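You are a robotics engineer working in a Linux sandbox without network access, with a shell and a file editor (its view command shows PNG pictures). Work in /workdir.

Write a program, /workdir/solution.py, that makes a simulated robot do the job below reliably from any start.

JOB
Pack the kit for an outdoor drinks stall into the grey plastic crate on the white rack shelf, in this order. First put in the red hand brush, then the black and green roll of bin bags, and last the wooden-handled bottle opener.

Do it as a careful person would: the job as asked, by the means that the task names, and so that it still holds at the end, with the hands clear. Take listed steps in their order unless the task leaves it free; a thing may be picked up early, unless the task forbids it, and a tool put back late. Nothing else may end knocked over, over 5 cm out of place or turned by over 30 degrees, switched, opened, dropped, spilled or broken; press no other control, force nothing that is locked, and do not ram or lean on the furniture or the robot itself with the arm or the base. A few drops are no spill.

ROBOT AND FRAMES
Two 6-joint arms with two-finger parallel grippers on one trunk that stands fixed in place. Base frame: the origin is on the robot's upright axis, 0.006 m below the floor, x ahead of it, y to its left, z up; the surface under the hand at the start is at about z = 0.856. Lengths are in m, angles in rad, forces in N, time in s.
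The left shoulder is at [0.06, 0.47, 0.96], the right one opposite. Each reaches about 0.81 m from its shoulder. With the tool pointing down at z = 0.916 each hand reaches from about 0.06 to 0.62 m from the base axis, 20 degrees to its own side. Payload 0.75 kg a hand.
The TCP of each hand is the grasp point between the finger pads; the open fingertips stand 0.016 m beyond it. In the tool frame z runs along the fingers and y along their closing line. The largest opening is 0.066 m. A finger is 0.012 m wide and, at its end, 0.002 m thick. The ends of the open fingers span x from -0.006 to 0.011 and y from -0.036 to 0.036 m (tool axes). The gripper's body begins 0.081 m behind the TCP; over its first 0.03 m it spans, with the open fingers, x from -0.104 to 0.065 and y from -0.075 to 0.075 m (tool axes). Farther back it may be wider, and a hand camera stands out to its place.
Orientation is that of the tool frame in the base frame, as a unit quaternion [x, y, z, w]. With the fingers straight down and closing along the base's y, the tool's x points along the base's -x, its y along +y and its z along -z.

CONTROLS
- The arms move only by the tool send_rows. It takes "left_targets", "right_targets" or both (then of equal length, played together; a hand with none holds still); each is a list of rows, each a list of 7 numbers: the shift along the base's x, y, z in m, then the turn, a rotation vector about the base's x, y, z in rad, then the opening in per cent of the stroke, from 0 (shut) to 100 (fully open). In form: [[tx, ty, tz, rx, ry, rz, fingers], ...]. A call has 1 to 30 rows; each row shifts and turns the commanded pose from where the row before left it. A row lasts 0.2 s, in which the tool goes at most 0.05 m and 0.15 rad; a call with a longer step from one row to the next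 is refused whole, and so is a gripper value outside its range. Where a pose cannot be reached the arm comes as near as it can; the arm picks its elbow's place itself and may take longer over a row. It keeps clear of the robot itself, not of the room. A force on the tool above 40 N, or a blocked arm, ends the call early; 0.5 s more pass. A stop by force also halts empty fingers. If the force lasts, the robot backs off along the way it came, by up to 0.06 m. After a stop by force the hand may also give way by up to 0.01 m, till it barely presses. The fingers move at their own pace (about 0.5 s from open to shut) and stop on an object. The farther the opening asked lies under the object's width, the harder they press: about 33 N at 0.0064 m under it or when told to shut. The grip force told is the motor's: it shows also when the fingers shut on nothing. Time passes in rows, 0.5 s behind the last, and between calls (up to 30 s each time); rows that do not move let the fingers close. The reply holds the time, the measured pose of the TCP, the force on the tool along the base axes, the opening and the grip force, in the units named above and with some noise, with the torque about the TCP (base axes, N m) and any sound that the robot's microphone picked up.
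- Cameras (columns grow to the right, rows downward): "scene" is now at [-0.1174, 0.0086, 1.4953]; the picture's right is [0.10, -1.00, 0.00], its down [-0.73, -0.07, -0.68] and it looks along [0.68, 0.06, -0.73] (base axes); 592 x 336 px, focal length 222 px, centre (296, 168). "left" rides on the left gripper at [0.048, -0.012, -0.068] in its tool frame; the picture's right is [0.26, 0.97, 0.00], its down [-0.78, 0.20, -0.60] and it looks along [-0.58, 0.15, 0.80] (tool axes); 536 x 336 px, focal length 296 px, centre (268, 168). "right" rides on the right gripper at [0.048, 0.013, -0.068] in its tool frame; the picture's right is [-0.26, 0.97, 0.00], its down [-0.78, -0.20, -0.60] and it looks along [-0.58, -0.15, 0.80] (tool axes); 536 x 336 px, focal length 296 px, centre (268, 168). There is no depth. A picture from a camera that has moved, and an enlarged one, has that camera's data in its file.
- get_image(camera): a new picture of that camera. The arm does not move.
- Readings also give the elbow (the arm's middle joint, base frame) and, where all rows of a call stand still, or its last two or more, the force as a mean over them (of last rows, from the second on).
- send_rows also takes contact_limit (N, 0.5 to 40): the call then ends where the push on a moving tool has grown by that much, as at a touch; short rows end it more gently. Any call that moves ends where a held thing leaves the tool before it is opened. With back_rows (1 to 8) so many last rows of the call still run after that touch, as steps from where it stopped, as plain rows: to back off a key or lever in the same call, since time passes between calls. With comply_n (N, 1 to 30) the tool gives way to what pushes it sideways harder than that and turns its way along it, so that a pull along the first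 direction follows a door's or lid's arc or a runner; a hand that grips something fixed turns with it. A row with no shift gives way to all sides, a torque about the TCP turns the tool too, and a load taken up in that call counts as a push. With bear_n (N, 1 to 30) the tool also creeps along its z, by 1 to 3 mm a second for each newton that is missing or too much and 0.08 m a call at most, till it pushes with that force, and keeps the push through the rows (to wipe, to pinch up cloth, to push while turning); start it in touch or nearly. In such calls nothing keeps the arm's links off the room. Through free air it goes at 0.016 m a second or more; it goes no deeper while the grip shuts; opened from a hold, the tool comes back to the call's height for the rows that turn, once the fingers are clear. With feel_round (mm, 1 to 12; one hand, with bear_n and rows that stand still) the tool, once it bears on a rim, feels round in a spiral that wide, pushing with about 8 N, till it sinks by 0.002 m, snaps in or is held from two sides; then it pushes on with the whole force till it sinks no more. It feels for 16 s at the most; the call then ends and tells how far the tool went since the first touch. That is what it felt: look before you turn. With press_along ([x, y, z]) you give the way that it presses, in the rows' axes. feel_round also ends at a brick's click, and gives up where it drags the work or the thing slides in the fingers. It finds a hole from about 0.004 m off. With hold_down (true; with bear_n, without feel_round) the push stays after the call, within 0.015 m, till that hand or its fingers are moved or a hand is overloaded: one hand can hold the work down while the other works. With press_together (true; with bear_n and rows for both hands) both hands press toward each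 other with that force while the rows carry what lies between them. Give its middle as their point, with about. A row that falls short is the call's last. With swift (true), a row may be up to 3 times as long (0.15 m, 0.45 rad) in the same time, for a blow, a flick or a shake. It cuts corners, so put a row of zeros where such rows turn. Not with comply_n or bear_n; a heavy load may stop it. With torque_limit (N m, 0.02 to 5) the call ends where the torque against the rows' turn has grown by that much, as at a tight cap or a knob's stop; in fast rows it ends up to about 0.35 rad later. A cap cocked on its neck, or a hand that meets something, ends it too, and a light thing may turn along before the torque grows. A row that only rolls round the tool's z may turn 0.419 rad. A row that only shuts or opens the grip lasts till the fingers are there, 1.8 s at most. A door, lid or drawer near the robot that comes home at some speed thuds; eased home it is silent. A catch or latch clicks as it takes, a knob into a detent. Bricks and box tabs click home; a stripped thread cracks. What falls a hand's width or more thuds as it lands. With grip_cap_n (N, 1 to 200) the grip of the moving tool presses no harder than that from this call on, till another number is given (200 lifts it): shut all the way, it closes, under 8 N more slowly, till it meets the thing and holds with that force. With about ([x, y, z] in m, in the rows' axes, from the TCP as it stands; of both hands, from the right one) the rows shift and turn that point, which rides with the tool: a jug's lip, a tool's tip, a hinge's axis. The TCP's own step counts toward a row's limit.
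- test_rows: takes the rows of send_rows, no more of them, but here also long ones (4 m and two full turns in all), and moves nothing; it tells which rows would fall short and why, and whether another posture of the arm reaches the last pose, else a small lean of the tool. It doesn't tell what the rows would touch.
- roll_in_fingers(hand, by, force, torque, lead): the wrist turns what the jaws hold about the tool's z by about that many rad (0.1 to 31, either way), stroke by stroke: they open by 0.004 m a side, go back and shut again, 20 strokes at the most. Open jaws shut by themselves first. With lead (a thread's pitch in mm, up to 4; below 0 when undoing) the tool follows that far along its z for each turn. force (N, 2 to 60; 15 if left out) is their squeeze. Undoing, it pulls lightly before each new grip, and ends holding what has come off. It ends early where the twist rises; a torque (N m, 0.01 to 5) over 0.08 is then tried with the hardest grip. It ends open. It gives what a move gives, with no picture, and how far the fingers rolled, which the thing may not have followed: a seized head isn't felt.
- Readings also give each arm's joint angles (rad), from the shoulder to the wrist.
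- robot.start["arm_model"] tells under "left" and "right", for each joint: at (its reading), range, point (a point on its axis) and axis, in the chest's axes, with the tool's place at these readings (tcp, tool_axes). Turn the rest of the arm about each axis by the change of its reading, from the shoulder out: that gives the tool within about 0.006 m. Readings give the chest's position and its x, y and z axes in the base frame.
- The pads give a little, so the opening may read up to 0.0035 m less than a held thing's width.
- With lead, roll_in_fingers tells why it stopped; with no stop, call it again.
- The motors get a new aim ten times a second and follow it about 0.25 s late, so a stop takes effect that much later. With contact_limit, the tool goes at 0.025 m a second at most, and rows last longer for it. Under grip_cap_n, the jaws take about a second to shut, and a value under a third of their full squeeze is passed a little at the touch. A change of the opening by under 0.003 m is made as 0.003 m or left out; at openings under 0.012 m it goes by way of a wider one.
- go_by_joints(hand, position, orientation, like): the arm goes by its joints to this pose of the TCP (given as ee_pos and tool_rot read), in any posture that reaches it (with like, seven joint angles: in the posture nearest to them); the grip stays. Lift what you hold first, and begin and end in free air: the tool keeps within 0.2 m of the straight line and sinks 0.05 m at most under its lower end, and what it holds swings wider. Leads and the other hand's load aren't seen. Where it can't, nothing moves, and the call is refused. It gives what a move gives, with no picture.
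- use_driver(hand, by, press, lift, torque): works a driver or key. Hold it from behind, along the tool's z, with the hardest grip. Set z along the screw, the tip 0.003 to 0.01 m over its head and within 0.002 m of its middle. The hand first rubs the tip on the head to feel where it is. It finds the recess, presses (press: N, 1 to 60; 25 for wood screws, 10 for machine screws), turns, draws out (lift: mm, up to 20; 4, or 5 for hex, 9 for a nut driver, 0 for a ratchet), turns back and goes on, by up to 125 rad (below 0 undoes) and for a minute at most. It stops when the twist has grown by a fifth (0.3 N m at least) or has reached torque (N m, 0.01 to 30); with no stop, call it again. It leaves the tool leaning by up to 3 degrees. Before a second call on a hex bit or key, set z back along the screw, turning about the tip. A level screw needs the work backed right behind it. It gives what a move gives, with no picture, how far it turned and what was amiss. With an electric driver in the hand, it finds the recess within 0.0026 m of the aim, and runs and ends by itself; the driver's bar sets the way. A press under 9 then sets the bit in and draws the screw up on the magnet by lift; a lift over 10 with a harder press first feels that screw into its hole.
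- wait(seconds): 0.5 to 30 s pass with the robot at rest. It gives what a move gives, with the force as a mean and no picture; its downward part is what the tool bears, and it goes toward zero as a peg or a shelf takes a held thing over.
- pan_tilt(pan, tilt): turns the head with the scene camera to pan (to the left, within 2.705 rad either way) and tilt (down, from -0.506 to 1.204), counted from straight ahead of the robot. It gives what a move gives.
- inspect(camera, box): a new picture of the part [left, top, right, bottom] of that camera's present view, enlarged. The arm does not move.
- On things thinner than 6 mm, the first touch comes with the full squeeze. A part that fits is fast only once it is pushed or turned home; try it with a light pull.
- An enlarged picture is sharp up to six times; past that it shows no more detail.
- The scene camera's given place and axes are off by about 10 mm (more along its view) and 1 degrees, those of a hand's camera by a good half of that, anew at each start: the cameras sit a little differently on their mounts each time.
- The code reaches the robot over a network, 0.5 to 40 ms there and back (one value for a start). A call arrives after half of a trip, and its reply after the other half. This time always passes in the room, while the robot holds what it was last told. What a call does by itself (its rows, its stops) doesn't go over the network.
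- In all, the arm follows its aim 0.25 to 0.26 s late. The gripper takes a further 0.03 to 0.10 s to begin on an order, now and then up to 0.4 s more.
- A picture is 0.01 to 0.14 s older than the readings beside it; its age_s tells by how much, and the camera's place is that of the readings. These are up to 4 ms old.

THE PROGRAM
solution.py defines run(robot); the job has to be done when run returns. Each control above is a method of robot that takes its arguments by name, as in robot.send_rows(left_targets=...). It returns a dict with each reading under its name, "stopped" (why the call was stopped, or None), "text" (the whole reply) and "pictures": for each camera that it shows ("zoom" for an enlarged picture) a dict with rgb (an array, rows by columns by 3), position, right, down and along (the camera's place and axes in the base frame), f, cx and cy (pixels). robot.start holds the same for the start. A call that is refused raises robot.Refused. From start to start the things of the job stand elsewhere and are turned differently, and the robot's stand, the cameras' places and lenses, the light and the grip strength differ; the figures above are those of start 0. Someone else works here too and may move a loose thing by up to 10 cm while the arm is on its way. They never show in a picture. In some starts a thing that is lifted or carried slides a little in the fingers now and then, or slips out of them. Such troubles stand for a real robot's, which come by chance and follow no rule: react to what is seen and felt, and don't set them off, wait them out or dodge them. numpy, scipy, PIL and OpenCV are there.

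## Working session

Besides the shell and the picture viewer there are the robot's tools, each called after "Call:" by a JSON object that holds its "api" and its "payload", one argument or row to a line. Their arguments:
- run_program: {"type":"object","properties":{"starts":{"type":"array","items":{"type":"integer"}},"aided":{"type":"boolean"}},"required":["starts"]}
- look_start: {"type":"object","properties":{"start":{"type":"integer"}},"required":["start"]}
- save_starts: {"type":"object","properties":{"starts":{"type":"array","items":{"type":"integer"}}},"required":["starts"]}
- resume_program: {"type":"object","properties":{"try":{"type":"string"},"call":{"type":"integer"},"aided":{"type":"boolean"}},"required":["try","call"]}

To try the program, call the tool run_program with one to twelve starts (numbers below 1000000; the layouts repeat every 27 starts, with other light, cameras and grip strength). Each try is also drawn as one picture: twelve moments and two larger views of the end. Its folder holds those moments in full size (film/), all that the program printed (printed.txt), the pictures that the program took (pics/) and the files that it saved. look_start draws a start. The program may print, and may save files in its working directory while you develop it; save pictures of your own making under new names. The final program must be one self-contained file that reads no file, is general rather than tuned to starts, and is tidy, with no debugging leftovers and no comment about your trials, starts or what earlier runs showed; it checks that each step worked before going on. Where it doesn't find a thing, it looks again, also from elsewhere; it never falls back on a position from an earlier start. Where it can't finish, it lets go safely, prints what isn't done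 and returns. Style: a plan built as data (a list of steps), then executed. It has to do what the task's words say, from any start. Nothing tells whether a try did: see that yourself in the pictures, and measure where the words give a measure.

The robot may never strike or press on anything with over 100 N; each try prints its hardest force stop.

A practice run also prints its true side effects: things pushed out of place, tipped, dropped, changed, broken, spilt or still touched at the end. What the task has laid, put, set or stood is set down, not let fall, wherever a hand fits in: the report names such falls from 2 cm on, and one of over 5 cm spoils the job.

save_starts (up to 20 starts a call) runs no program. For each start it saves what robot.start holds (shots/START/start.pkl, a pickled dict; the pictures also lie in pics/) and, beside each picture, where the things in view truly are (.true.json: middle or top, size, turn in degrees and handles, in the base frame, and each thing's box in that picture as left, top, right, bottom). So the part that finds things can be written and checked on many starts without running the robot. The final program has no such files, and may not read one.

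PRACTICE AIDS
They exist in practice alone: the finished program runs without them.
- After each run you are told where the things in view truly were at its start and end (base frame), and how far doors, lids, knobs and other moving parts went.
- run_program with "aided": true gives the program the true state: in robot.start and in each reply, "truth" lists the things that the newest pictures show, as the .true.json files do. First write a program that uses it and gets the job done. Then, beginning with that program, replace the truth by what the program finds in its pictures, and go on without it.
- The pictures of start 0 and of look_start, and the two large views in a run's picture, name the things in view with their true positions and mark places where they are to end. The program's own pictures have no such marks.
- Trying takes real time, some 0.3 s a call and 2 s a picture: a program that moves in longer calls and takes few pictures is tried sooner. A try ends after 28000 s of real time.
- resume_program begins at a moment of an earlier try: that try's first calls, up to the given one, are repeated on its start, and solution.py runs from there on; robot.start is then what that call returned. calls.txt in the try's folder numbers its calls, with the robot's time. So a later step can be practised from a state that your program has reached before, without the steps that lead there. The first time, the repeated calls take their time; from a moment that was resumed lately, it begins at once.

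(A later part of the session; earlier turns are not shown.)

```bash
cd /workdir; cat parts/30_find.py parts/35_rack.py parts/40_arm.py
```

```text
# ---------------------------------------------------------------- finding the things

def ramp(values, low, high):
    return np.clip((values - low) / (high - low), 0, 1)


def morph(image, operation, size):
    size = 2 * int(size / 2) + 1
    shape = cv2.MORPH_ELLIPSE if size < 20 else cv2.MORPH_RECT
    return cv2.morphologyEx(image.astype(np.float32), operation, cv2.getStructuringElement(shape, (size, size)))


def silhouette(view, parts):
    """A mask of convex parts as the view shows them."""
    mask = np.zeros(view.rgb.shape[:2], np.uint8)
    for part in parts:
        corners = view.project(part[(part - view.position) @ view.axes[:, 2] > 0.01])
        if len(corners):
            cv2.fillConvexPoly(mask, cv2.convexHull(np.int32(16 * corners.clip(-1900, 1900))), 1, shift=4)
    return mask


class Clues:
    """How well each pixel of a view fits the things' colours, from 0 to 1."""

    def __init__(self, view, distance, obstacles=()):
        self.view, self.pixels_per_m = view, view.f / distance
        self.hidden = silhouette(view, obstacles) > 0
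        logs = np.log(blur(view.rgb, 0.7) + 8)
        palest = logs.min(2)
        red, green, blue = np.moveaxis(logs - np.median(logs[palest >= np.percentile(palest, 70)], 0), -1, 0)
        warm, yellow, per_cm = red - green, green - blue, 0.01 * self.pixels_per_m
        shade = blur(morph(green, cv2.MORPH_CLOSE, 9 * per_cm), per_cm).clip(max=0.1) - green
        dark = ramp(shade, 0.5, 0.95) * ramp(warm, 0.3, 0.15) * ~self.hidden
        lemon = ramp(yellow - warm, 0.45, 0.65)
        printed = np.maximum(ramp(-warm, 0.12, 0.28) * ramp(yellow, -0.05, 0.08), lemon)
        wood = (ramp(warm + 0.5 * yellow, 0.16, 0.36) * ramp(warm, 0.08, 0.2) * ramp(warm, 0.8, 0.65)
                * ramp(yellow, 0, 0.15) * (1 - lemon))
        detail = blur(np.abs(green - blur(green, 0.15 * per_cm + 0.7)), 0.2 * per_cm)
        busy = ramp(detail - np.percentile(detail, 20), 0.01, 0.05)
        straw = busy * ramp(blur(yellow, 0.15 * per_cm), 0.08, 0.22) * ramp(warm, 0.6, 0.4)
        self.maps = {"red": ramp(warm - yellow.clip(0, 0.2), 0.15, 0.45), "straw": straw, "print": printed, "wire": busy,
                     "wood": morph(wood, cv2.MORPH_OPEN, 0.6 * per_cm),
                     "black": morph(np.maximum(dark, printed), cv2.MORPH_CLOSE, 1.6 * per_cm)}
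        self.gains = {}

    def gain(self, colour):
        """What each pixel earns a silhouette that covers it; edges of the colour count most."""
        if colour not in self.gains:
            known, clue = ~self.hidden | (self.maps[colour] > 0.5), self.maps[colour]
            sigma = 0.005 * self.pixels_per_m
            surround = blur(clue * known, sigma) / (blur(known, sigma) + 1e-3)
            self.gains[colour] = np.where(known, 0.5 * (clue - 0.5) + clue - surround, -0.02).astype(np.float32)
        return self.gains[colour]

    def mask(self, thing, parts):
        return silhouette(self.view, [placed(part * thing.scale, thing.pose) for part in parts])

    def earned(self, colour, mask):
        """The gain under a mask, in square centimetres."""
        return cv2.mean(self.gain(colour), mask)[0] * cv2.countNonZero(mask) / (0.01 * self.pixels_per_m) ** 2

    def score(self, thing):
        """How much of the picture a thing explains with its body and its trim."""
        looks = thing.kind.looks
        body = self.mask(thing, looks.body)
        return (self.earned(looks.colour, body) + self.earned(looks.trim_colour, self.mask(thing, looks.trim) * (1 - body))
                - 0.15 * ((thing.scale - 1) / looks.size_spread) ** 2)

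    def contrast(self, thing):
        """How much better the thing's silhouette fits its colour than the pixels around it do."""
        clue, inside = self.maps[thing.kind.looks.colour], self.mask(thing, thing.kind.looks.body) > 0
        known = ~self.hidden | (clue > 0.5)
        around = (morph(inside, cv2.MORPH_DILATE, 0.03 * self.pixels_per_m) > inside) & known
        return (clue[inside].sum() / max((known & inside).sum(), 0.65 * inside.sum(), 1)
                - clue[around].sum() / max(around.sum(), 1))

    def marked_share(self, thing):
        """How much of the thing's silhouette has its most telling colour."""
        return cv2.mean(self.maps[thing.kind.looks.mark], self.mask(thing, thing.kind.looks.body))[0]

    def fitted(self, thing, spread):
        """The thing moved to fit the view, within a spread along, across, up, round and in size."""
        frame, spread = about(Z, thing.pose[3]), np.array(spread)
        steps = np.minimum(spread, [0.004, 0.003, 0.004, 0.006 / thing.kind.size[0], 0.03])

        def changed(x):
            return Thing(thing.kind, thing.pose + [*frame @ x[:3], x[3]], thing.scale + x[4])

        def loss(x):
            return (0.15 * np.sum((x / (spread + 1e-9)) ** 2)
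                    - self.earned(thing.kind.looks.colour, self.mask(changed(x), thing.kind.looks.body)))

        sight = (thing.pose[:3] - self.view.position) @ frame
        moves = np.diag(steps)
        moves[2, :2] = steps[2] * sight[:2] / sight[2]
        x, least = np.zeros(5), loss(np.zeros(5))
        for size in (3, 1, 0.4, 0.15):
            for _ in range(12):
                before = least
                for move in size * np.concatenate([moves[steps > 0], -moves[steps > 0]]):
                    least, x = min((least, x), (loss(x + move), x + move), key=lambda pair: pair[0])
                if least == before:
                    break
        return changed(x)

    def bars(self, kind, shelf, middle, reach, count):
        """Middles and directions of the bars near a point that look most like the thing's body."""
        step, half = 0.004, np.ptp(np.concatenate(kind.looks.body), axis=0)[:2] / 2
        xs, ys = middle[0] + span(reach, step), middle[1] + span(reach, step)
        points = grid(xs, ys, [shelf + kind.looks.middle[2]]).reshape(len(xs), len(ys), 3)
        clue = blur(self.maps[kind.looks.colour], 0.4 * step * self.pixels_per_m)
        top = sample(clue, self.view.project(points))
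        cells = span(half[0] + 0.02, step)
        yaws, scores = np.radians(np.arange(0, 180, 6)), []
        for yaw in yaws:
            x, y, _ = (grid(cells, cells, [0]) @ about(Z, yaw)).T
            distance = box_distance(x, y, half).reshape(len(cells), -1)
            inside, around = distance < 0, (distance > 0.003) & (distance < 0.018)
            scores.append(cv2.filter2D(top, -1, inside / inside.sum() - around / around.sum(),
                                       borderType=cv2.BORDER_CONSTANT))
        best, turned, found = np.max(scores, 0), yaws[np.argmax(scores, 0)], []
        while len(found) < count and best.max() > 0.15:
            cell = np.unravel_index(best.argmax(), best.shape)
            found.append((points[cell], turned[cell]))
            best[norm(points - points[cell]) < half[0]] = 0
        return found

    def thing_at(self, expected, shelf, point, yaw):
        """The way of lying and the pose that best explain a bar seen towards a point."""
        guesses = [in_line(kind, self.view.position, point, shelf, direction)
                   for kind in WAYS_OF_LYING[expected.name] for direction in (yaw, yaw + np.pi)]
        return max((self.fitted(guess, (0.05, 0.05, 0, 0.5, expected.looks.size_spread)) for guess in guesses),
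                   key=lambda thing: self.score(thing) + 6 * (thing.kind is expected))


def in_line(kind, eye, point, shelf, yaw):
    """A thing on the shelf whose body lies on the line of sight to a point."""
    middle = about(Z, yaw) @ kind.looks.middle
    return Thing(kind, np.append(eye + (point - eye) * (shelf + middle[2] - eye[2]) / (point - eye)[2] - middle, yaw))


# ---------------------------------------------------------------- finding the rack and the fingers

FRONT_FACE = 0.04
SEAM_DEPTH = 0.265
POST_DEPTH = 0.282
SHELF_DEPTH = 0.66
FREE_DEPTH, FREE_WIDTH = 0.5, 0.91
# Rounded boxes in the rack's frame (x, y, half sizes, rounding, height): post, side frame, cans and bottles.
FIXTURES = ((0.0, 0.0, (0.06, 0.06), 0.06, 2.0), (0.2, 0.0, (0.2, 0.035), 0.0, 2.0),
            (0.12, -1.16, (0.09, 0.2), 0.033, 0.17), (0.3, -1.1, (0.15, 0.195), 0.036, 0.28))


def find_edge(view, crate):
    """The shelf's front edge as its inward normal and its distance from the robot.

    The edge has the front face's lower rim before it and a plain stretch up to a seam behind it.
    """
    level, field = blur(np.log(view.rgb.min(2) + 10.0), 0.7), blur(edge_field(view.rgb), 0.6)
    step, best = 0.002, (0.5, None)
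    distances = np.arange(0.08, 0.8, step)
    edges = np.flatnonzero((distances > 0.15) & (distances < min(crate[0] - 0.14, 0.5)))
    slope = (distances[edges] - view.position[0]) / (view.position[2] - crate[2] + FRONT_FACE)
    rims, seams = edges - np.round(FRONT_FACE * slope / step).astype(int), edges + round(SEAM_DEPTH / step)
    for frame in about(Z, span(0.25, 0.005)):
        lines = grid(distances, np.linspace(-0.55, 0.2, 75), [crate[2]]).reshape(len(distances), -1, 3) @ frame.T
        pixels, normals = view.edges(lines, frame[:, 1])
        support, bright = edge_support(field, pixels, normals).mean(1), sample(level, pixels)
        groove = ramp(np.minimum(np.roll(bright, 6, 0), np.roll(bright, -6, 0)) - bright, 0.03, 0.12).mean(1)
        plain = np.abs(bright[edges + 5] - bright[edges + 35]) < 0.25
        score = (support[rims[:, None] + np.arange(-1, 2)].mean(1) + 1.5 * groove[seams[:, None] + np.arange(-4, 5)].max(1)
                 + 0.5 * (plain * ramp(bright[edges + 5] - bright[rims - 4], 0, 0.3)).mean(1)
                 - support[edges[:, None] + np.arange(8, 70)].max(1))
        best = max(best, (score.max(), [*frame[:2, 0], distances[edges[score.argmax()]]]), key=lambda item: item[0])
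    if best[1] is None:
        raise Trouble("the shelf's front edge is not to be seen")
    return np.array(best[1])


def find_post(view, shelf, edge):
    """The rack's left post, found by the strip of red packets that hangs on it."""
    inward = np.array([*edge[:2], 0])
    feet = (edge[2] + POST_DEPTH) * inward + np.arange(0.1, 0.65, 0.004)[:, None] * np.cross(Z, inward)
    strip = feet[:, None] - 0.025 * inward + (shelf + np.arange(-0.1, 0.12, 0.005))[:, None] * Z
    redness = sample(Clues(view, 0.8).maps["red"], view.project(strip)).mean(1)
    redness = np.convolve(redness, np.ones(27) / 27, "same")
    if redness.max() < 0.2:
        raise Trouble("the rack's post is not to be seen")
    return feet[redness.argmax(), :2]


def rack_pose(post, shelf, edge):
    """The rack's frame: it stands at the post, with x pointing into the shelf."""
    return np.array([*post, shelf, np.arctan2(edge[1], edge[0])])


FINGER_CORNERS = np.array([
    [[0.0247, -0.0307], [0.0061, 0.0221], [-0.0053, 0.0223], [-0.0093, -0.024],
     [0.0112, -0.03], [0.002, -0.0008], [-0.0022, -0.03], [0.0195, -0.03]],
    [[0.021, -0.0253], [0.0067, 0.0191], [-0.0035, 0.0191], [-0.0121, -0.0198],
     [0.0091, -0.03], [0.0017, -0.0012], [-0.0053, -0.03], [0.0181, -0.03]]])
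FINGER_EDGES = np.array([[0, 1], [1, 2], [2, 3], [4, 5], [5, 6], [7, 1]])


def finger_corners(hand):
    """The open fingers in the tool frame: four corners of the outline, three of the window and one of the ridge."""
    return np.insert(FINGER_CORNERS, 1, [[-0.034], [0.034]] if hand == "left" else [[0.034], [-0.034]], 2)


def finger_shapes(hand, position, rotation):
    """Convex parts that cover the open fingers in the hand's picture."""
    tips = finger_corners(hand)[:, :4]
    roots = tips[:, [0, 3]] + 0.7 * (tips[:, [0, 3]] - tips[:, [1, 2]])
    return position + np.concatenate([tips, roots, roots * [1, 2, 1]], 1) @ rotation.T


def hand_camera_offset(hand, view, field, position, rotation):
    """The shift of the hand's camera, in its own axes, that puts the fingers on the edges of its pictures."""
    lines = (position + finger_corners(hand) @ rotation.T)[:, FINGER_EDGES].reshape(-1, 2, 3)
    (points, directions), spread = along_lines(lines, 0.004), np.array([0.005, 0.005, 0.01])

    def merit(shifts, sigma):
        seen = points - ((shifts * spread) @ view.axes.T)[..., None, :]
        facing = ramp(np.abs((seen - view.position) @ rotation[:, 1]), 0, 0.035)
        support = edge_support(blur(field, sigma), *view.edges(seen, directions))
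        return (support * facing).mean(-1) * (1 - 0.01 * norm(shifts) ** 2)

    sideways = grid(span(3, 0.2), span(3, 0.2), [0])
    rough = np.array([depth * Z + sideways[merit(depth * Z + sideways, 2).argmax()] for depth in span(3.5, 0.25)])
    fine = (rough[:, None] + grid(*[span(0.16, 0.08)] * 3)).reshape(-1, 3)
    return np.concatenate([fine[merit(fine, 0.8).argmax()] * spread, np.zeros(3)])


# ---------------------------------------------------------------- the arms' reach and shape

SHOULDER = {"left": np.array([0.06, 0.47, 0.96]), "right": np.array([0.06, -0.47, 0.96])}
OTHER = {"left": "right", "right": "left"}
PARK = {"left": np.array([0.22, 0.39, 1.15]), "right": np.array([0.22, -0.48, 1.15])}
DOWN = np.diag([-1.0, 1.0, -1.0])
UPPER_ARM, FOREARM, WRIST_TO_TCP = 0.306, 0.3, 0.2
MAX_STRETCH, MAX_BEND, MAX_ROLL = 0.582, 2.13, 2.9
STROKE, TIP = 0.066, 0.016
HAND_CAMERA = np.array([0.048, 0, -0.068])


def posture(hand, position, rotation):
    """Elbow and wrist, the arm's stretch, and the bend and roll of the wrist joints."""
    wrist = position - WRIST_TO_TCP * rotation[..., 2]
    line = wrist - SHOULDER[hand]
    stretch, hinge = norm(line), unit(np.cross(Z, line))
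    cosine = np.clip((UPPER_ARM ** 2 + stretch ** 2 - FOREARM ** 2) / (2 * UPPER_ARM * stretch), -1, 1)
    elbow = SHOULDER[hand] + UPPER_ARM * (cosine[..., None] * unit(line) + np.sqrt(
        1 - cosine ** 2)[..., None] * np.cross(unit(line), hinge))
    forearm = unit(wrist - elbow)
    bend = np.arccos(np.clip((forearm * rotation[..., 2]).sum(-1), -1, 1))
    axis = np.cross(forearm, rotation[..., 2])
    roll = np.arctan2((axis * rotation[..., 0]).sum(-1), (axis * rotation[..., 1]).sum(-1))
    return elbow, wrist, stretch, bend, roll


def within_reach(hand, position, rotation, max_roll=MAX_ROLL):
    _, _, stretch, bend, roll = posture(hand, position, rotation)
    return ((stretch <= MAX_STRETCH) & (stretch > 0.2) & (bend <= MAX_BEND) & (bend > 0.25)
            & (np.abs(roll) <= max_roll))


def eased(hand, positions, rotations):
    """The rotations, leaned away from the shoulder just as far as the arm needs."""
    def fine(at, frames):
        _, _, stretch, bend, _ = posture(hand, at, frames)
        return (stretch <= MAX_STRETCH) & (bend <= MAX_BEND)

    strained, result = ~fine(positions, rotations), rotations.copy()
    if strained.any():
        positions, rotations = positions[strained], rotations[strained]
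        axis = unit(np.cross(rotations[:, :, 2], positions - SHOULDER[hand]))
        lean = np.full(len(positions), 1.28)
        for step in 0.64 / 2 ** np.arange(7):
            lean -= step * fine(positions, about(axis, lean - step) @ rotations)
        result[strained] = about(axis, lean) @ rotations
    return result


def chain(start, end, count):
    return np.linspace(start, end, count)


def hand_spheres(width):
    """The gripper at an opening, as rows of x, y, z and radius in the tool frame."""
    parts = [chain([0, 0, -0.11, 0.032], [0, 0, -0.21, 0.036], 5),
             chain([-0.04, 0, -0.12, 0.02], [-0.085, 0, -0.108, 0.032], 3),
             [[0.05, 0, -0.073, 0.021]]]
    for side in (-1, 1):
        inner = side * width / 2
        parts.append(chain([side * 0.014, -0.064, -0.086, 0.016], [side * 0.014, 0.064, -0.086, 0.016], 7))
        for x in (-1, 1):
            parts.append(chain([x * 0.004, inner + side * 0.001, 0.013, 0.003],
                               [x * 0.018, inner + side * 0.014, -0.052, 0.014], 5))
    return np.concatenate(parts)


def thing_spheres(kind):
    length, width, height = kind.size
    radius = min(width, height) / 2
    ys = sorted({radius - width / 2, width / 2 - radius})
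    zs = [radius] if height < 2.5 * radius else [radius, height - radius]
    points = grid(chain(radius * 0.8 - length / 2, length / 2 - radius * 0.8, int(length / 0.022)), ys, zs)
    return np.column_stack([points, np.full(len(points), radius)])


def moved(spheres, positions, rotations):
    """Centres of spheres that ride on frames at the given poses."""
    return positions[..., None, :] + spheres[..., :3] @ np.swapaxes(rotations, -1, -2)


def arm_spheres(hand, positions, rotations, spheres):
    """Centres and radii of the tool's spheres and of the forearm."""
    elbow, wrist = posture(hand, positions, rotations)[:2]
    share = np.array([0.12, 0.24, 0.38, 0.55, 0.75, 1.0])[:, None]
    forearm = wrist[..., None, :] + share * (elbow - wrist)[..., None, :]
    return (np.concatenate([moved(spheres, positions, rotations), forearm], -2),
            np.concatenate([spheres[:, 3], 0.034 + 0.02 * share[:, 0] ** 2]))


def box_distance(x, y, half, rounding=0.0):
    dx, dy = np.abs(x) - half[0] + rounding, np.abs(y) - half[1] + rounding
    return joined(dx, dy) - rounding


def joined(a, b):
    """Signed distance to a solid from the distances along two square directions."""
    return np.sqrt(np.maximum(a, 0) ** 2 + np.maximum(b, 0) ** 2) + np.minimum(np.maximum(a, b), 0)


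def thing_distance(points, thing):
    x, y, z = np.moveaxis(local(points, thing.pose), -1, 0)
    length, width, height = thing.kind.size
    rounding = 0.3 * min(width, height)
    return joined(box_distance(x, y, (length / 2, width / 2)) + rounding, z - height + rounding) - rounding


class Room:
    """What is known of the shelf and of everything on it."""

    def __init__(self, crate, rack, things=()):
        self.crate, self.rack = crate, rack
        self.things = dict(things)

    @property
    def shelf(self):
        return self.crate[2]

    def in_crate(self, point):
        return bool((np.abs(local(point[:3], self.crate)[:2]) < CRATE_INNER).all())

    def move_crate(self, pose):
        """Take a new pose for the crate and what lies in it; how far it has moved."""
        pose = np.array([*pose[:2], self.shelf, self.crate[3] + wrap(pose[3] - self.crate[3], np.pi)])
        for thing in self.things.values():
            if self.in_crate(thing.pose):
                thing.pose = np.array([*placed(local(thing.pose[None, :3], self.crate), pose)[0],
                                       thing.pose[3] + pose[3] - self.crate[3]])
        shift, self.crate = pose[:3] - self.crate[:3], pose
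        return shift

    def behind_edge(self, points):
        return local(points[..., :3], self.rack)[..., 0] + POST_DEPTH

    def crate_distance(self, points):
        x, y, z = np.moveaxis(local(points, self.crate), -1, 0)
        ring = np.maximum(box_distance(x, y, CRATE_OUTER, 0.015), -box_distance(x, y, CRATE_INNER, 0.05))
        return joined(ring, z - CRATE_HEIGHT)

    def rack_distance(self, points):
        x, y, z = np.moveaxis(local(points, self.rack).astype(np.float32), -1, 0)
        return np.min([joined(box_distance(x - x0, y - y0, half, rounding), z - height)
                       for x0, y0, half, rounding, height in FIXTURES], 0)

    def gap(self, centres, radii, ignore=None):
        """The least distance of each set of spheres from the crate, the rack and the things."""
        distance = np.minimum(self.crate_distance(centres), self.rack_distance(centres))
        for name, thing in self.things.items():
            if name != ignore:
                distance = np.minimum(distance, thing_distance(centres, thing))
        return (distance - radii).min(-1)
```

```bash
cd /workdir; cat parts/50_plan.py
```

```text
# ---------------------------------------------------------------- choosing grips, spots and ways

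HOVER = 0.045
RELAY_COST = 5
SLIDE_COST = 7
HOPELESS = 80.0
SPOTS = 1000
DROP_LEANS = span(0.6, 0.15)
LAYING_LEANS = np.array([-0.85, -0.75, -0.65, -0.55, 0.55, 0.65, 0.75, 0.85])


def tightness(gap):
    """The cost of passing something this closely."""
    return np.exp(np.minimum((0.02 - gap) / 0.006, 12))


@functools.cache
def grips_for(kind):
    """Each grip as the tool's position and rotation in the thing's frame, its cost and its family.

    The grips of one family differ only in how the fingers lean.
    """
    leans = span(kind.max_lean, 0.15)
    index, pitch, flip, lean = grid(range(len(kind.grip_points)), span(kind.max_pitch, 0.175), (0, np.pi), leans).T
    points = np.array(kind.grip_points)[index.astype(int)]
    cost = 15 * norm(points - points[0]) + (pitch / 0.8) ** 2 + (lean / 0.3) ** 2 + 2 * (pitch / kind.max_pitch) ** 8
    return points, about(X, lean) @ about(Y, pitch) @ about(Z, flip) @ DOWN, cost, np.arange(len(lean)) // len(leans)


def lift_direction(rotation):
    """The most upward direction in the plane between the fingers."""
    return unit(Z - rotation[..., 2:, 1] * rotation[..., 1])


def opening(kind, picking):
    return min(STROKE, kind.grip_width + (0.03 if picking or kind.laid else 0.014))


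def held_spheres(kind, grip):
    """A held thing's spheres in the tool frame."""
    points, rotations = grips_for(kind)[:2]
    body = thing_spheres(kind)
    centres = (body[:, :3] - points[:, None]) @ rotations
    return np.dstack([centres, np.broadcast_to(body[:, 3], centres.shape[:2])])[grip]


def loaded_spheres(kind, grip):
    return np.concatenate([hand_spheres(kind.grip_width), held_spheres(kind, grip)])


@dataclass
class Options:
    """Ways for one hand to take or leave a thing that rests at pose, one per row."""
    pose: np.ndarray
    spot: np.ndarray
    grip: np.ndarray
    lean: np.ndarray
    position: np.ndarray
    rotation: np.ndarray
    cost: np.ndarray

    def __getitem__(self, rows):
        return Options(*(column[rows] for column in vars(self).values()))

    def __len__(self):
        return len(self.cost)

    @classmethod
    def merged(cls, parts):
        return cls(*(np.concatenate(columns) for columns in zip(*(vars(part).values() for part in parts))))

    def plus(self, cost):
        return replace(self, cost=self.cost + cost)

    def best_per(self, key):
        order = np.argsort(self.cost)
        order = order[np.isfinite(self.cost[order])]
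        return self[order[np.sort(np.unique(key[order], return_index=True)[1])]]

    def least(self, key, count):
        table = np.full(count, np.inf)
        np.minimum.at(table, key, self.cost)
        return table


def options_at(room, hand, kind, poses, grips, picking=False, leans=(0.0,), laying=False):
    """All reachable ways to pick a thing up from, or set it down at, the given poses.

    It may be set down leaning; it is laid on its side by leaning it on its foot's edge past its balance.
    """
    points, rotations, grip_cost, _ = grips_for(kind)
    spot, grip, lean = grid(range(len(poses)), grips, leans).T
    spot, grip = spot.astype(int), grip.astype(int)
    frame = about(Z, poses[spot, 3])
    leaned = frame @ about(X, lean)
    _, width, height = kind.size
    if laying:
        pivot, rest = (np.sign(lean)[:, None] * Y * size / 2 for size in (width, height))
        cost = 5 * (LAYING_LEANS[-1] - np.abs(lean))
    else:
        pivot = rest = np.broadcast_to(Z * height / 2, (len(lean), 3))
        cost = (lean / 0.4) ** 2
    position = poses[spot, :3] + (frame @ rest[..., None] + leaned @ (points[grip] - pivot)[..., None])[..., 0]
    found = Options(poses[spot], spot, grip, lean, position, leaned @ rotations[grip], cost + grip_cost[grip])
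    found = found[within_reach(hand, found.position, found.rotation, MAX_ROLL - 0.2)]
    found = found.plus((np.maximum(posture(hand, found.position, found.rotation)[2] - 0.55, 0) / 0.03) ** 2)
    centres, radii = arm_spheres(hand, found.position, found.rotation, hand_spheres(opening(kind, picking)))
    above = centres[..., 2] - radii - found.pose[:, 2:3]
    lift = np.maximum(0, -above.min(-1))[:, None]
    found.position += lift * Z
    found = found.plus(tightness(room.gap(centres + lift[:, None] * Z, radii, kind.name))
                       + tightness((above + lift)[:, radii > 0.015].min(-1) + 0.005) + 60 * lift[:, 0])
    return found[found.cost < 60]


def with_way_in(room, hand, kind, found):
    """The options with the cost of lowering the thing past the crate's rim added."""
    spheres, held = hand_spheres(opening(kind, False)), held_spheres(kind, found.grip)
    gap = room.gap(moved(held, found.position, found.rotation), held[..., 3], kind.name)
    for rise in (0.0, 0.05, 0.1, 0.15):
        position = found.position + HOVER * lift_direction(found.rotation) + rise * Z
        rotation = eased(hand, position, found.rotation)
        gap = np.minimum(gap, room.gap(*arm_spheres(hand, position, rotation, spheres), kind.name))
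        gap = np.minimum(gap, room.gap(moved(held, position, rotation), held[..., 3], kind.name))
    tilt = np.arccos(np.clip((rotation[..., 2] * found.rotation[..., 2]).sum(-1), -1, 1))
    return found.plus(tightness(gap) + (tilt / 0.7) ** 2)


@functools.cache
def crate_spots(hand, kind, crate):
    """Poses on the crate's floor at which a thing fits between the walls, densest on the hand's side."""
    spots = grid(span(0.16, 0.01), span(0.11, 0.01), [CRATE_FLOOR], np.radians(np.arange(0, 360, 15)))
    cosine, sine = np.abs(np.cos(spots[:, 3])), np.abs(np.sin(spots[:, 3]))
    length, width, _ = kind.size
    extent = np.column_stack([length * cosine + width * sine, length * sine + width * cosine]) / 2
    spots = spots[(np.abs(spots[:, :2]) + np.maximum(extent, 0.03) < CRATE_INNER - 0.014).all(1)]
    spots = np.column_stack([placed(spots[:, :3], crate), spots[:, 3] + crate[3]])
    distance = norm(spots[:, :2] - SHOULDER[hand][:2])
    order = np.argsort(np.maximum(distance, 0.58) + 0.2 * np.random.default_rng(0).random(len(spots)))
    return spots[order[distance[order] < 0.63 + length / 2][:SPOTS]]


def relay_spots(room, kind):
    """Free poses on the shelf between the two arms, and the cost of each."""
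    spots = grid(np.arange(0.2, 0.52, 0.02), span(0.18, 0.03), [room.shelf], np.radians(np.arange(0, 360, 22.5)))
    spots = spots[np.all([norm(spots[:, :2] - shoulder[:2]) < 0.72 for shoulder in SHOULDER.values()], 0)]
    body = thing_spheres(kind)
    centres, depth = placed(body[:, :3], spots), room.behind_edge(spots)
    gap = np.min([room.gap(centres, body[:, 3], kind.name) - 0.005, depth - 0.027,
                  room.behind_edge(centres).min(1) + 0.015], 0)
    free = (np.abs(local(spots[:, :3], room.crate)[:, :2]) > CRATE_OUTER).any(1) & (gap > 0.008)
    run_out = depth / (np.abs(np.sin(spots[:, 3] - room.rack[3])) + 0.01)
    cost = tightness(gap) + 20 * np.exp(-depth / 0.04) + 10 * kind.rolls * np.exp(-run_out / 0.04)
    return spots[free], cost[free]


def packed_kind(kind, lean=1.0):
    return kind.laid[int(lean < 0)] if kind.laid else kind


class Planner:
    """Chooses where each thing goes and which hand takes it there."""

    def __init__(self, room, cache=None):
        self.room = room
        self.cache = {} if cache is None else cache

    def drops(self, hand, kind, grips):
        """Ways to set a thing down in the crate with the given grips, beside what lies there already."""
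        room = self.room
        found = Options.merged([self.drops_in_empty_crate(hand, kind, grip) for grip in np.unique(grips)])
        packed = [thing for name, thing in room.things.items() if name != kind.name and room.in_crate(thing.pose)]
        return found.plus(self.crowding(self.swept(kind, found), packed)) if packed else found

    def drops_in_empty_crate(self, hand, kind, grip):
        key = (hand, kind, grip, tuple(self.room.crate))
        if key not in self.cache:
            empty = Room(self.room.crate, self.room.rack)
            found = options_at(empty, hand, kind, crate_spots(hand, packed_kind(kind), key[-1]), [grip], False,
                               LAYING_LEANS if kind.laid else DROP_LEANS, bool(kind.laid))
            found = found[found.cost < found.least(found.spot, SPOTS)[found.spot] + 2]
            self.cache[key] = with_way_in(empty, hand, kind, found)
        return self.cache[key]

    @staticmethod
    def swept(kind, found):
        """Spheres of the opened hand and of the thing set down; things may lie close."""
        spheres, body = hand_spheres(opening(kind, False)), thing_spheres(packed_kind(kind))
        centres = [moved(spheres, found.position, found.rotation), placed(body[:, :3], found.pose)]
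        return np.concatenate(centres, 1), np.concatenate([spheres[:, 3] - 0.006, body[:, 3] - 0.008])

    @staticmethod
    def crowding(swept, things):
        centres, radii = swept
        return sum(tightness((thing_distance(centres, thing) - radii).min(-1)) for thing in things)

    def ways_to_hold(self, hand, thing):
        """How a hand may come by a thing: its own picks, and the other hand's relays with its picks from there."""
        room, kind, grips = self.room, thing.kind, range(len(grips_for(thing.kind)[0]))
        own, others = (options_at(room, side, kind, thing.pose[None], grips, True) for side in (hand, OTHER[hand]))
        spots, spot_cost = relay_spots(room, kind)
        down = options_at(room, OTHER[hand], kind, spots, others.best_per(grips_for(kind)[3][others.grip]).grip[:8])
        down = down.plus(others.least(others.grip, len(grips))[down.grip] + spot_cost[down.spot] + RELAY_COST)
        down = down.best_per(down.spot)
        down = down[down.cost < own.cost.min(initial=60) + 20]
        return own, others, down, options_at(room, hand, kind, down.pose, grips, True)

    def prospects(self, hand, kind, ways):
        """A hand's drops with its promising grips, and what it costs to come by the grip of each."""
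        (own, _, down, up), family = ways, grips_for(kind)[3]
        found = Options.merged([own, up.plus(down.cost[up.spot])])
        costs, best = found.least(found.grip, len(family)), found.least(family[found.grip], len(family))
        promising = (costs < best[family] + 1) & (costs < costs.min() + 25)
        drops = self.drops(hand, kind, [costs.argmin(), *np.flatnonzero(promising)])
        return drops, costs[drops.grip]

    def outlooks(self, kinds):
        """For each thing after the first, the best way to each spot in the crate once the earlier ones are gone."""
        room, found = self.room, []
        for number, kind in enumerate(kinds):
            things = {name: thing for name, thing in room.things.items() if all(name != k.name for k in kinds[:number])}
            if number and kind.name in things:
                later, thing = Planner(Room(room.crate, room.rack, things), self.cache), things[kind.name]
                prospects = (later.prospects(hand, thing.kind, later.ways_to_hold(hand, thing)) for hand in self.packers())
                best = Options.merged([drops.plus(costs).best_per(drops.spot) for drops, costs in prospects])
                best = best[best.cost < HOPELESS]
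                found.append((packed_kind(thing.kind), best, self.swept(thing.kind, best)))
        return found

    def packers(self):
        """The hands that may reach the crate's floor."""
        gaps = {hand: box_distance(*local(at, self.room.crate)[:2], CRATE_INNER - 0.05) for hand, at in SHOULDER.items()}
        return [hand for hand, gap in gaps.items() if gap <= max(0.6, min(gaps.values()))]

    def cost_of_rest(self, outlooks, newest):
        """The least cost of packing the remaining things once one more lies in the crate."""
        narrowed = []
        for kind, found, (centres, radii) in outlooks:
            found = found.plus(self.crowding((centres, radii), [newest]))
            narrowed.append((kind, found[found.cost < HOPELESS], (centres[found.cost < HOPELESS], radii)))
        if not narrowed:
            return 0.0
        kind, found, _ = narrowed[0]
        least = HOPELESS * len(narrowed)
        for row in np.argsort(found.cost)[:40]:
            if found.cost[row] < least:
                least = min(least, found.cost[row] + self.cost_of_rest(narrowed[1:], Thing(kind, found.pose[row])))
        return least

    def with_rest(self, kind, drops, costs, outlooks):
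        """The drops with the cost of packing the later things beside them."""
        rest = np.full(SPOTS, np.inf)
        for option in drops.plus(costs).best_per(drops.spot)[:150 if outlooks[1:] else 400]:
            rest[option.spot] = self.cost_of_rest(outlooks, Thing(packed_kind(kind), option.pose))
        return drops.plus(rest[drops.spot])

    def moves(self, kinds, relay_penalty):
        """Cost, hand, pick and drop of the moves that take the first thing to the crate or a relay, best first."""
        thing, outlooks, found = self.room.things[kinds[0].name], self.outlooks(kinds), []
        count = len(grips_for(thing.kind)[0])
        for hand in self.packers():
            ways = own, others, down, up = self.ways_to_hold(hand, thing)
            drops = self.with_rest(thing.kind, *self.prospects(hand, thing.kind, ways), outlooks)
            onward = up.plus(drops.least(drops.grip, count)[up.grip]).least(up.spot, len(down))
            for mover, picks, goals in ((hand, own, drops.plus(own.least(own.grip, count)[drops.grip])),
                                        (OTHER[hand], others, down.plus(onward + relay_penalty))):
                found += [(goal.cost, mover, picks[np.argmax(picks.grip == goal.grip)], goal)
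                          for goal in goals.best_per(goals.grip)[:6]]
        return sorted(found, key=lambda move: move[0])

    def best_move(self, name, moves):
        """The hand, the pick and the drop of the move that is best with its way counted in."""
        kind, best = self.room.things[name].kind, (np.inf, None)
        for cost, hand, pick, drop in moves:
            if cost < best[0] - 1.5:
                cost += route(self.room, hand, raised(pick), raised(drop), loaded_spheres(kind, pick.grip), name)[0]
                best = min(best, (cost, (hand, pick, drop)), key=lambda choice: choice[0])
        if best[1] is None:
            raise Trouble(f"neither hand can move the {name} from where it lies")
        return best[1]


def least_cost(moves):
    return moves[0][0] if moves else np.inf


def leg(start, end, laps=0):
    """Poses from one to the next; laps adds whole turns about the vertical."""
    (p0, r0), (p1, r1) = start, end
    change = r1 @ r0.T
    yaw = np.arctan2(change[1, 0] - change[0, 1], change[0, 0] + change[1, 1])
    yaw -= laps * np.copysign(2 * np.pi, yaw)
    tilt = turn_between(r0, about(Z, -yaw) @ r1)
    count = int(max(norm(p1 - p0) / 0.015, (abs(yaw) + norm(tilt)) / 0.08)) + 1
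    share = np.arange(1, count + 1) / count
    return p0 + share[:, None] * (p1 - p0), about(Z, share * yaw) @ turn(share[:, None] * tilt) @ r0


def route(room, hand, start, end, spheres, carried=None):
    """The cost and the poses of the best way up, across and down between two poses."""
    (p0, r0), (p1, r1) = start, end
    lowest = max(p0[2], p1[2])
    heights = [lowest] + [z for z in room.shelf + np.arange(0.12, 0.37, 0.03) if z > lowest + 0.01]
    corner = np.array([p0[0], p1[1], 0]) if p0[0] < p1[0] else np.array([p1[0], p0[1], 0])
    inward = [unit((SHOULDER[hand] - p) * [1, 1, 0]) for p in (p0, p1)]
    best = (np.inf, None)
    for height, laps, back, bulge in itertools.product(heights, (0, 1), (0.0, 0.3, -0.12), (0.0, 0.5)):
        tops = [p + (height - p[2]) * (Z + back * way) for p, way in zip((p0, p1), inward)]
        across, turning = leg((tops[0], r0), (tops[1], r1), laps)
        share = np.arange(1, len(across) + 1)[:, None] / len(across)
        across = across + bulge * np.sin(np.pi * share) * (corner - (p0 + p1) / 2) * [1, 1, 0]
        legs = [leg(start, (tops[0], r0)), (across, turning), leg((tops[1], r1), end)]
        positions, wanted = (np.concatenate(part) for part in zip(*legs))
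        rotations = eased(hand, positions, wanted)
        roll = posture(hand, positions, rotations)[4]
        if not within_reach(hand, positions, rotations, 3.02).all() or np.abs(np.diff(roll)).max() > 1:
            continue
        centres, radii = arm_spheres(hand, positions, rotations, spheres)
        gaps = np.minimum(room.gap(centres, radii, carried), (centres[..., 2] - radii).min(-1) - room.shelf + 0.005)
        from_ends = np.minimum(norm(positions - p0), norm(positions - p1))
        cost = tightness(gaps).max() + tightness(gaps - 0.04 * np.minimum(from_ends, 0.25)).sum() / 8
        cost += norm(np.diff(positions, axis=0)).sum() + 0.3 * norm(turn_between(wanted, rotations)).max()
        if carried:
            bounce = 0.02 + 0.25 * (positions[:, 2] - room.shelf)
            cost += 0.4 * np.exp(-room.behind_edge(positions).clip(min=0) / bounce).sum()
        if cost < best[0]:
            best = (cost, (positions, rotations))
    return best


def raised(option, height=HOVER):
    return option.position + height * lift_direction(option.rotation), option.rotation


def viewpoint(room, hand, positions, rotations, target, distance, angle):
    """Of the given poses, the one that has a point best at a distance from the hand's camera and an angle to the fingers."""
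    reached = eased(hand, positions, rotations)
    sight = target - positions - reached @ HAND_CAMERA
    cost = (norm(unit(sight) - reached @ about(Y, -angle) @ Z) / (0.3 * angle)) ** 2 + (np.log(norm(sight) / distance) / 0.2) ** 2
    cost += norm(turn_between(rotations, reached)) + 10 * (1 + unit(sight)[:, 2])
    cost += tightness(room.gap(*arm_spheres(hand, positions, reached, hand_spheres(STROKE))) - 0.01)
    best = np.where(within_reach(hand, positions, reached), cost, np.inf).argmin()
    return positions[best], reached[best]


def look_pose(room, hand, thing, pick):
    """A pose above a pick from which the hand's camera looks steeply on the thing's nearer end."""
    along = about(Z, thing.pose[3]) @ X
    along *= np.sign(along @ pick.rotation[:, 0])
    reach = ((placed(np.concatenate(thing.kind.looks.body), thing.pose) - pick.position) @ along).max()
    offsets = grid(np.arange(-0.08, 0.18, 0.01), (0.06, 0.075, 0.09, 0.105))
    positions = pick.position + offsets @ [along, lift_direction(pick.rotation)]
    return viewpoint(room, hand, positions, np.repeat(pick.rotation[None], len(offsets), 0),
                     pick.position + min(reach, 0.11) * along, 0.15, 0.34)


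def lookout_pose(room, hand, target):
    """A pose above the crate's rim from which the hand looks down on a point of the shelf."""
    reach, yaw = grid(np.arange(0.2, 0.6, 0.03), span(2.7, 0.3)).T
    positions = SHOULDER[hand] + reach[:, None] * unit((target - SHOULDER[hand]) * [1, 1, 0])
    positions[:, 2] = room.shelf + 0.26
    return viewpoint(room, hand, positions, about(Z, yaw) @ DOWN, target, 0.35, 0.5)


RIM_OPENING = 0.05


def rim_grip(room, shift):
    """The cost, the hand and the pose of the best grip on the rim for sliding the crate."""
    way, half = local(room.crate[:3] + shift, room.crate)[:2], (CRATE_INNER + CRATE_OUTER) / 2
    wall = np.argmax(np.abs(way) / half)
    limit = np.where(np.arange(2) == wall, half, half - 0.05)
    point = np.clip(way * half[wall] / abs(way[wall]), -limit, limit)
    side, pitch, lean, flip = grid((-1, 1), span(0.7, 0.175), span(0.3, 0.1), (0, np.pi)).T
    positions = placed(np.column_stack([side[:, None] * point, np.full(len(side), CRATE_HEIGHT - 0.008)]), room.crate)
    rotations = (about(Z, room.crate[3] + (1 - wall) * np.pi / 2) @ about(X, lean) @ about(Y, pitch)
                 @ about(Z, flip) @ DOWN)
    spheres, choices = hand_spheres(RIM_OPENING), []
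    for hand in SHOULDER:
        cost = (pitch / 0.5) ** 2 + (lean / 0.15) ** 2
        cost += tightness(room.gap(*arm_spheres(hand, positions, rotations, spheres[spheres[:, 3] > 0.015])))
        for share in (0, 1):
            cost[~within_reach(hand, positions + share * shift + 0.01 * Z, rotations, MAX_ROLL - 0.2)] = np.inf
        choices.append((cost.min(), hand, positions[cost.argmin()], rotations[cost.argmin()]))
    return min(choices, key=lambda choice: choice[0])


def free_shifts(room):
    """Shifts of the crate that keep it on the shelf and off everything around it."""
    bodies = [(placed(thing_spheres(thing.kind)[:, :3], thing.pose), thing_spheres(thing.kind)[:, 3])
              for thing in room.things.values() if not room.in_crate(thing.pose)]

    def clearances(shift):
        after = Room(room.crate + [*shift, 0], room.rack)
        hull = crate_hull(after.crate, 0)
        depths = room.behind_edge(hull)
        return np.array([(after.crate_distance(centres) - radii).min() for centres, radii in bodies]
                        + [room.rack_distance(hull).min(), depths.min() - 0.03, SHELF_DEPTH - depths.max()])

    needed = np.minimum(clearances(np.zeros(3)) - 0.003, 0.02)
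    shifts = [about(Z, angle) @ X * length for length, angle in grid((0.04, 0.08), np.radians(np.arange(0, 360, 45)))]
    return [shift for shift in shifts if (clearances(shift) >= needed).all()]


def helpful_shift(room, kinds, cost, relay_penalty):
    """How to slide the crate if what is left to pack costs too much where it stands; else None."""
    if cost < 12 + 13 * len(kinds):
        return None
    best = (0.8 * cost, None)
    for shift in free_shifts(room):
        effort = SLIDE_COST + 30 * norm(shift) + rim_grip(room, shift)[0]
        if effort < best[0]:
            after = Room(room.crate, room.rack, {name: replace(thing) for name, thing in room.things.items()})
            after.move_crate(room.crate + [*shift, 0])
            effort += rim_grip(after, -shift)[0] + least_cost(Planner(after).moves(kinds, relay_penalty))
            best = min(best, (effort, shift), key=lambda choice: choice[0])
    return best[1]
```

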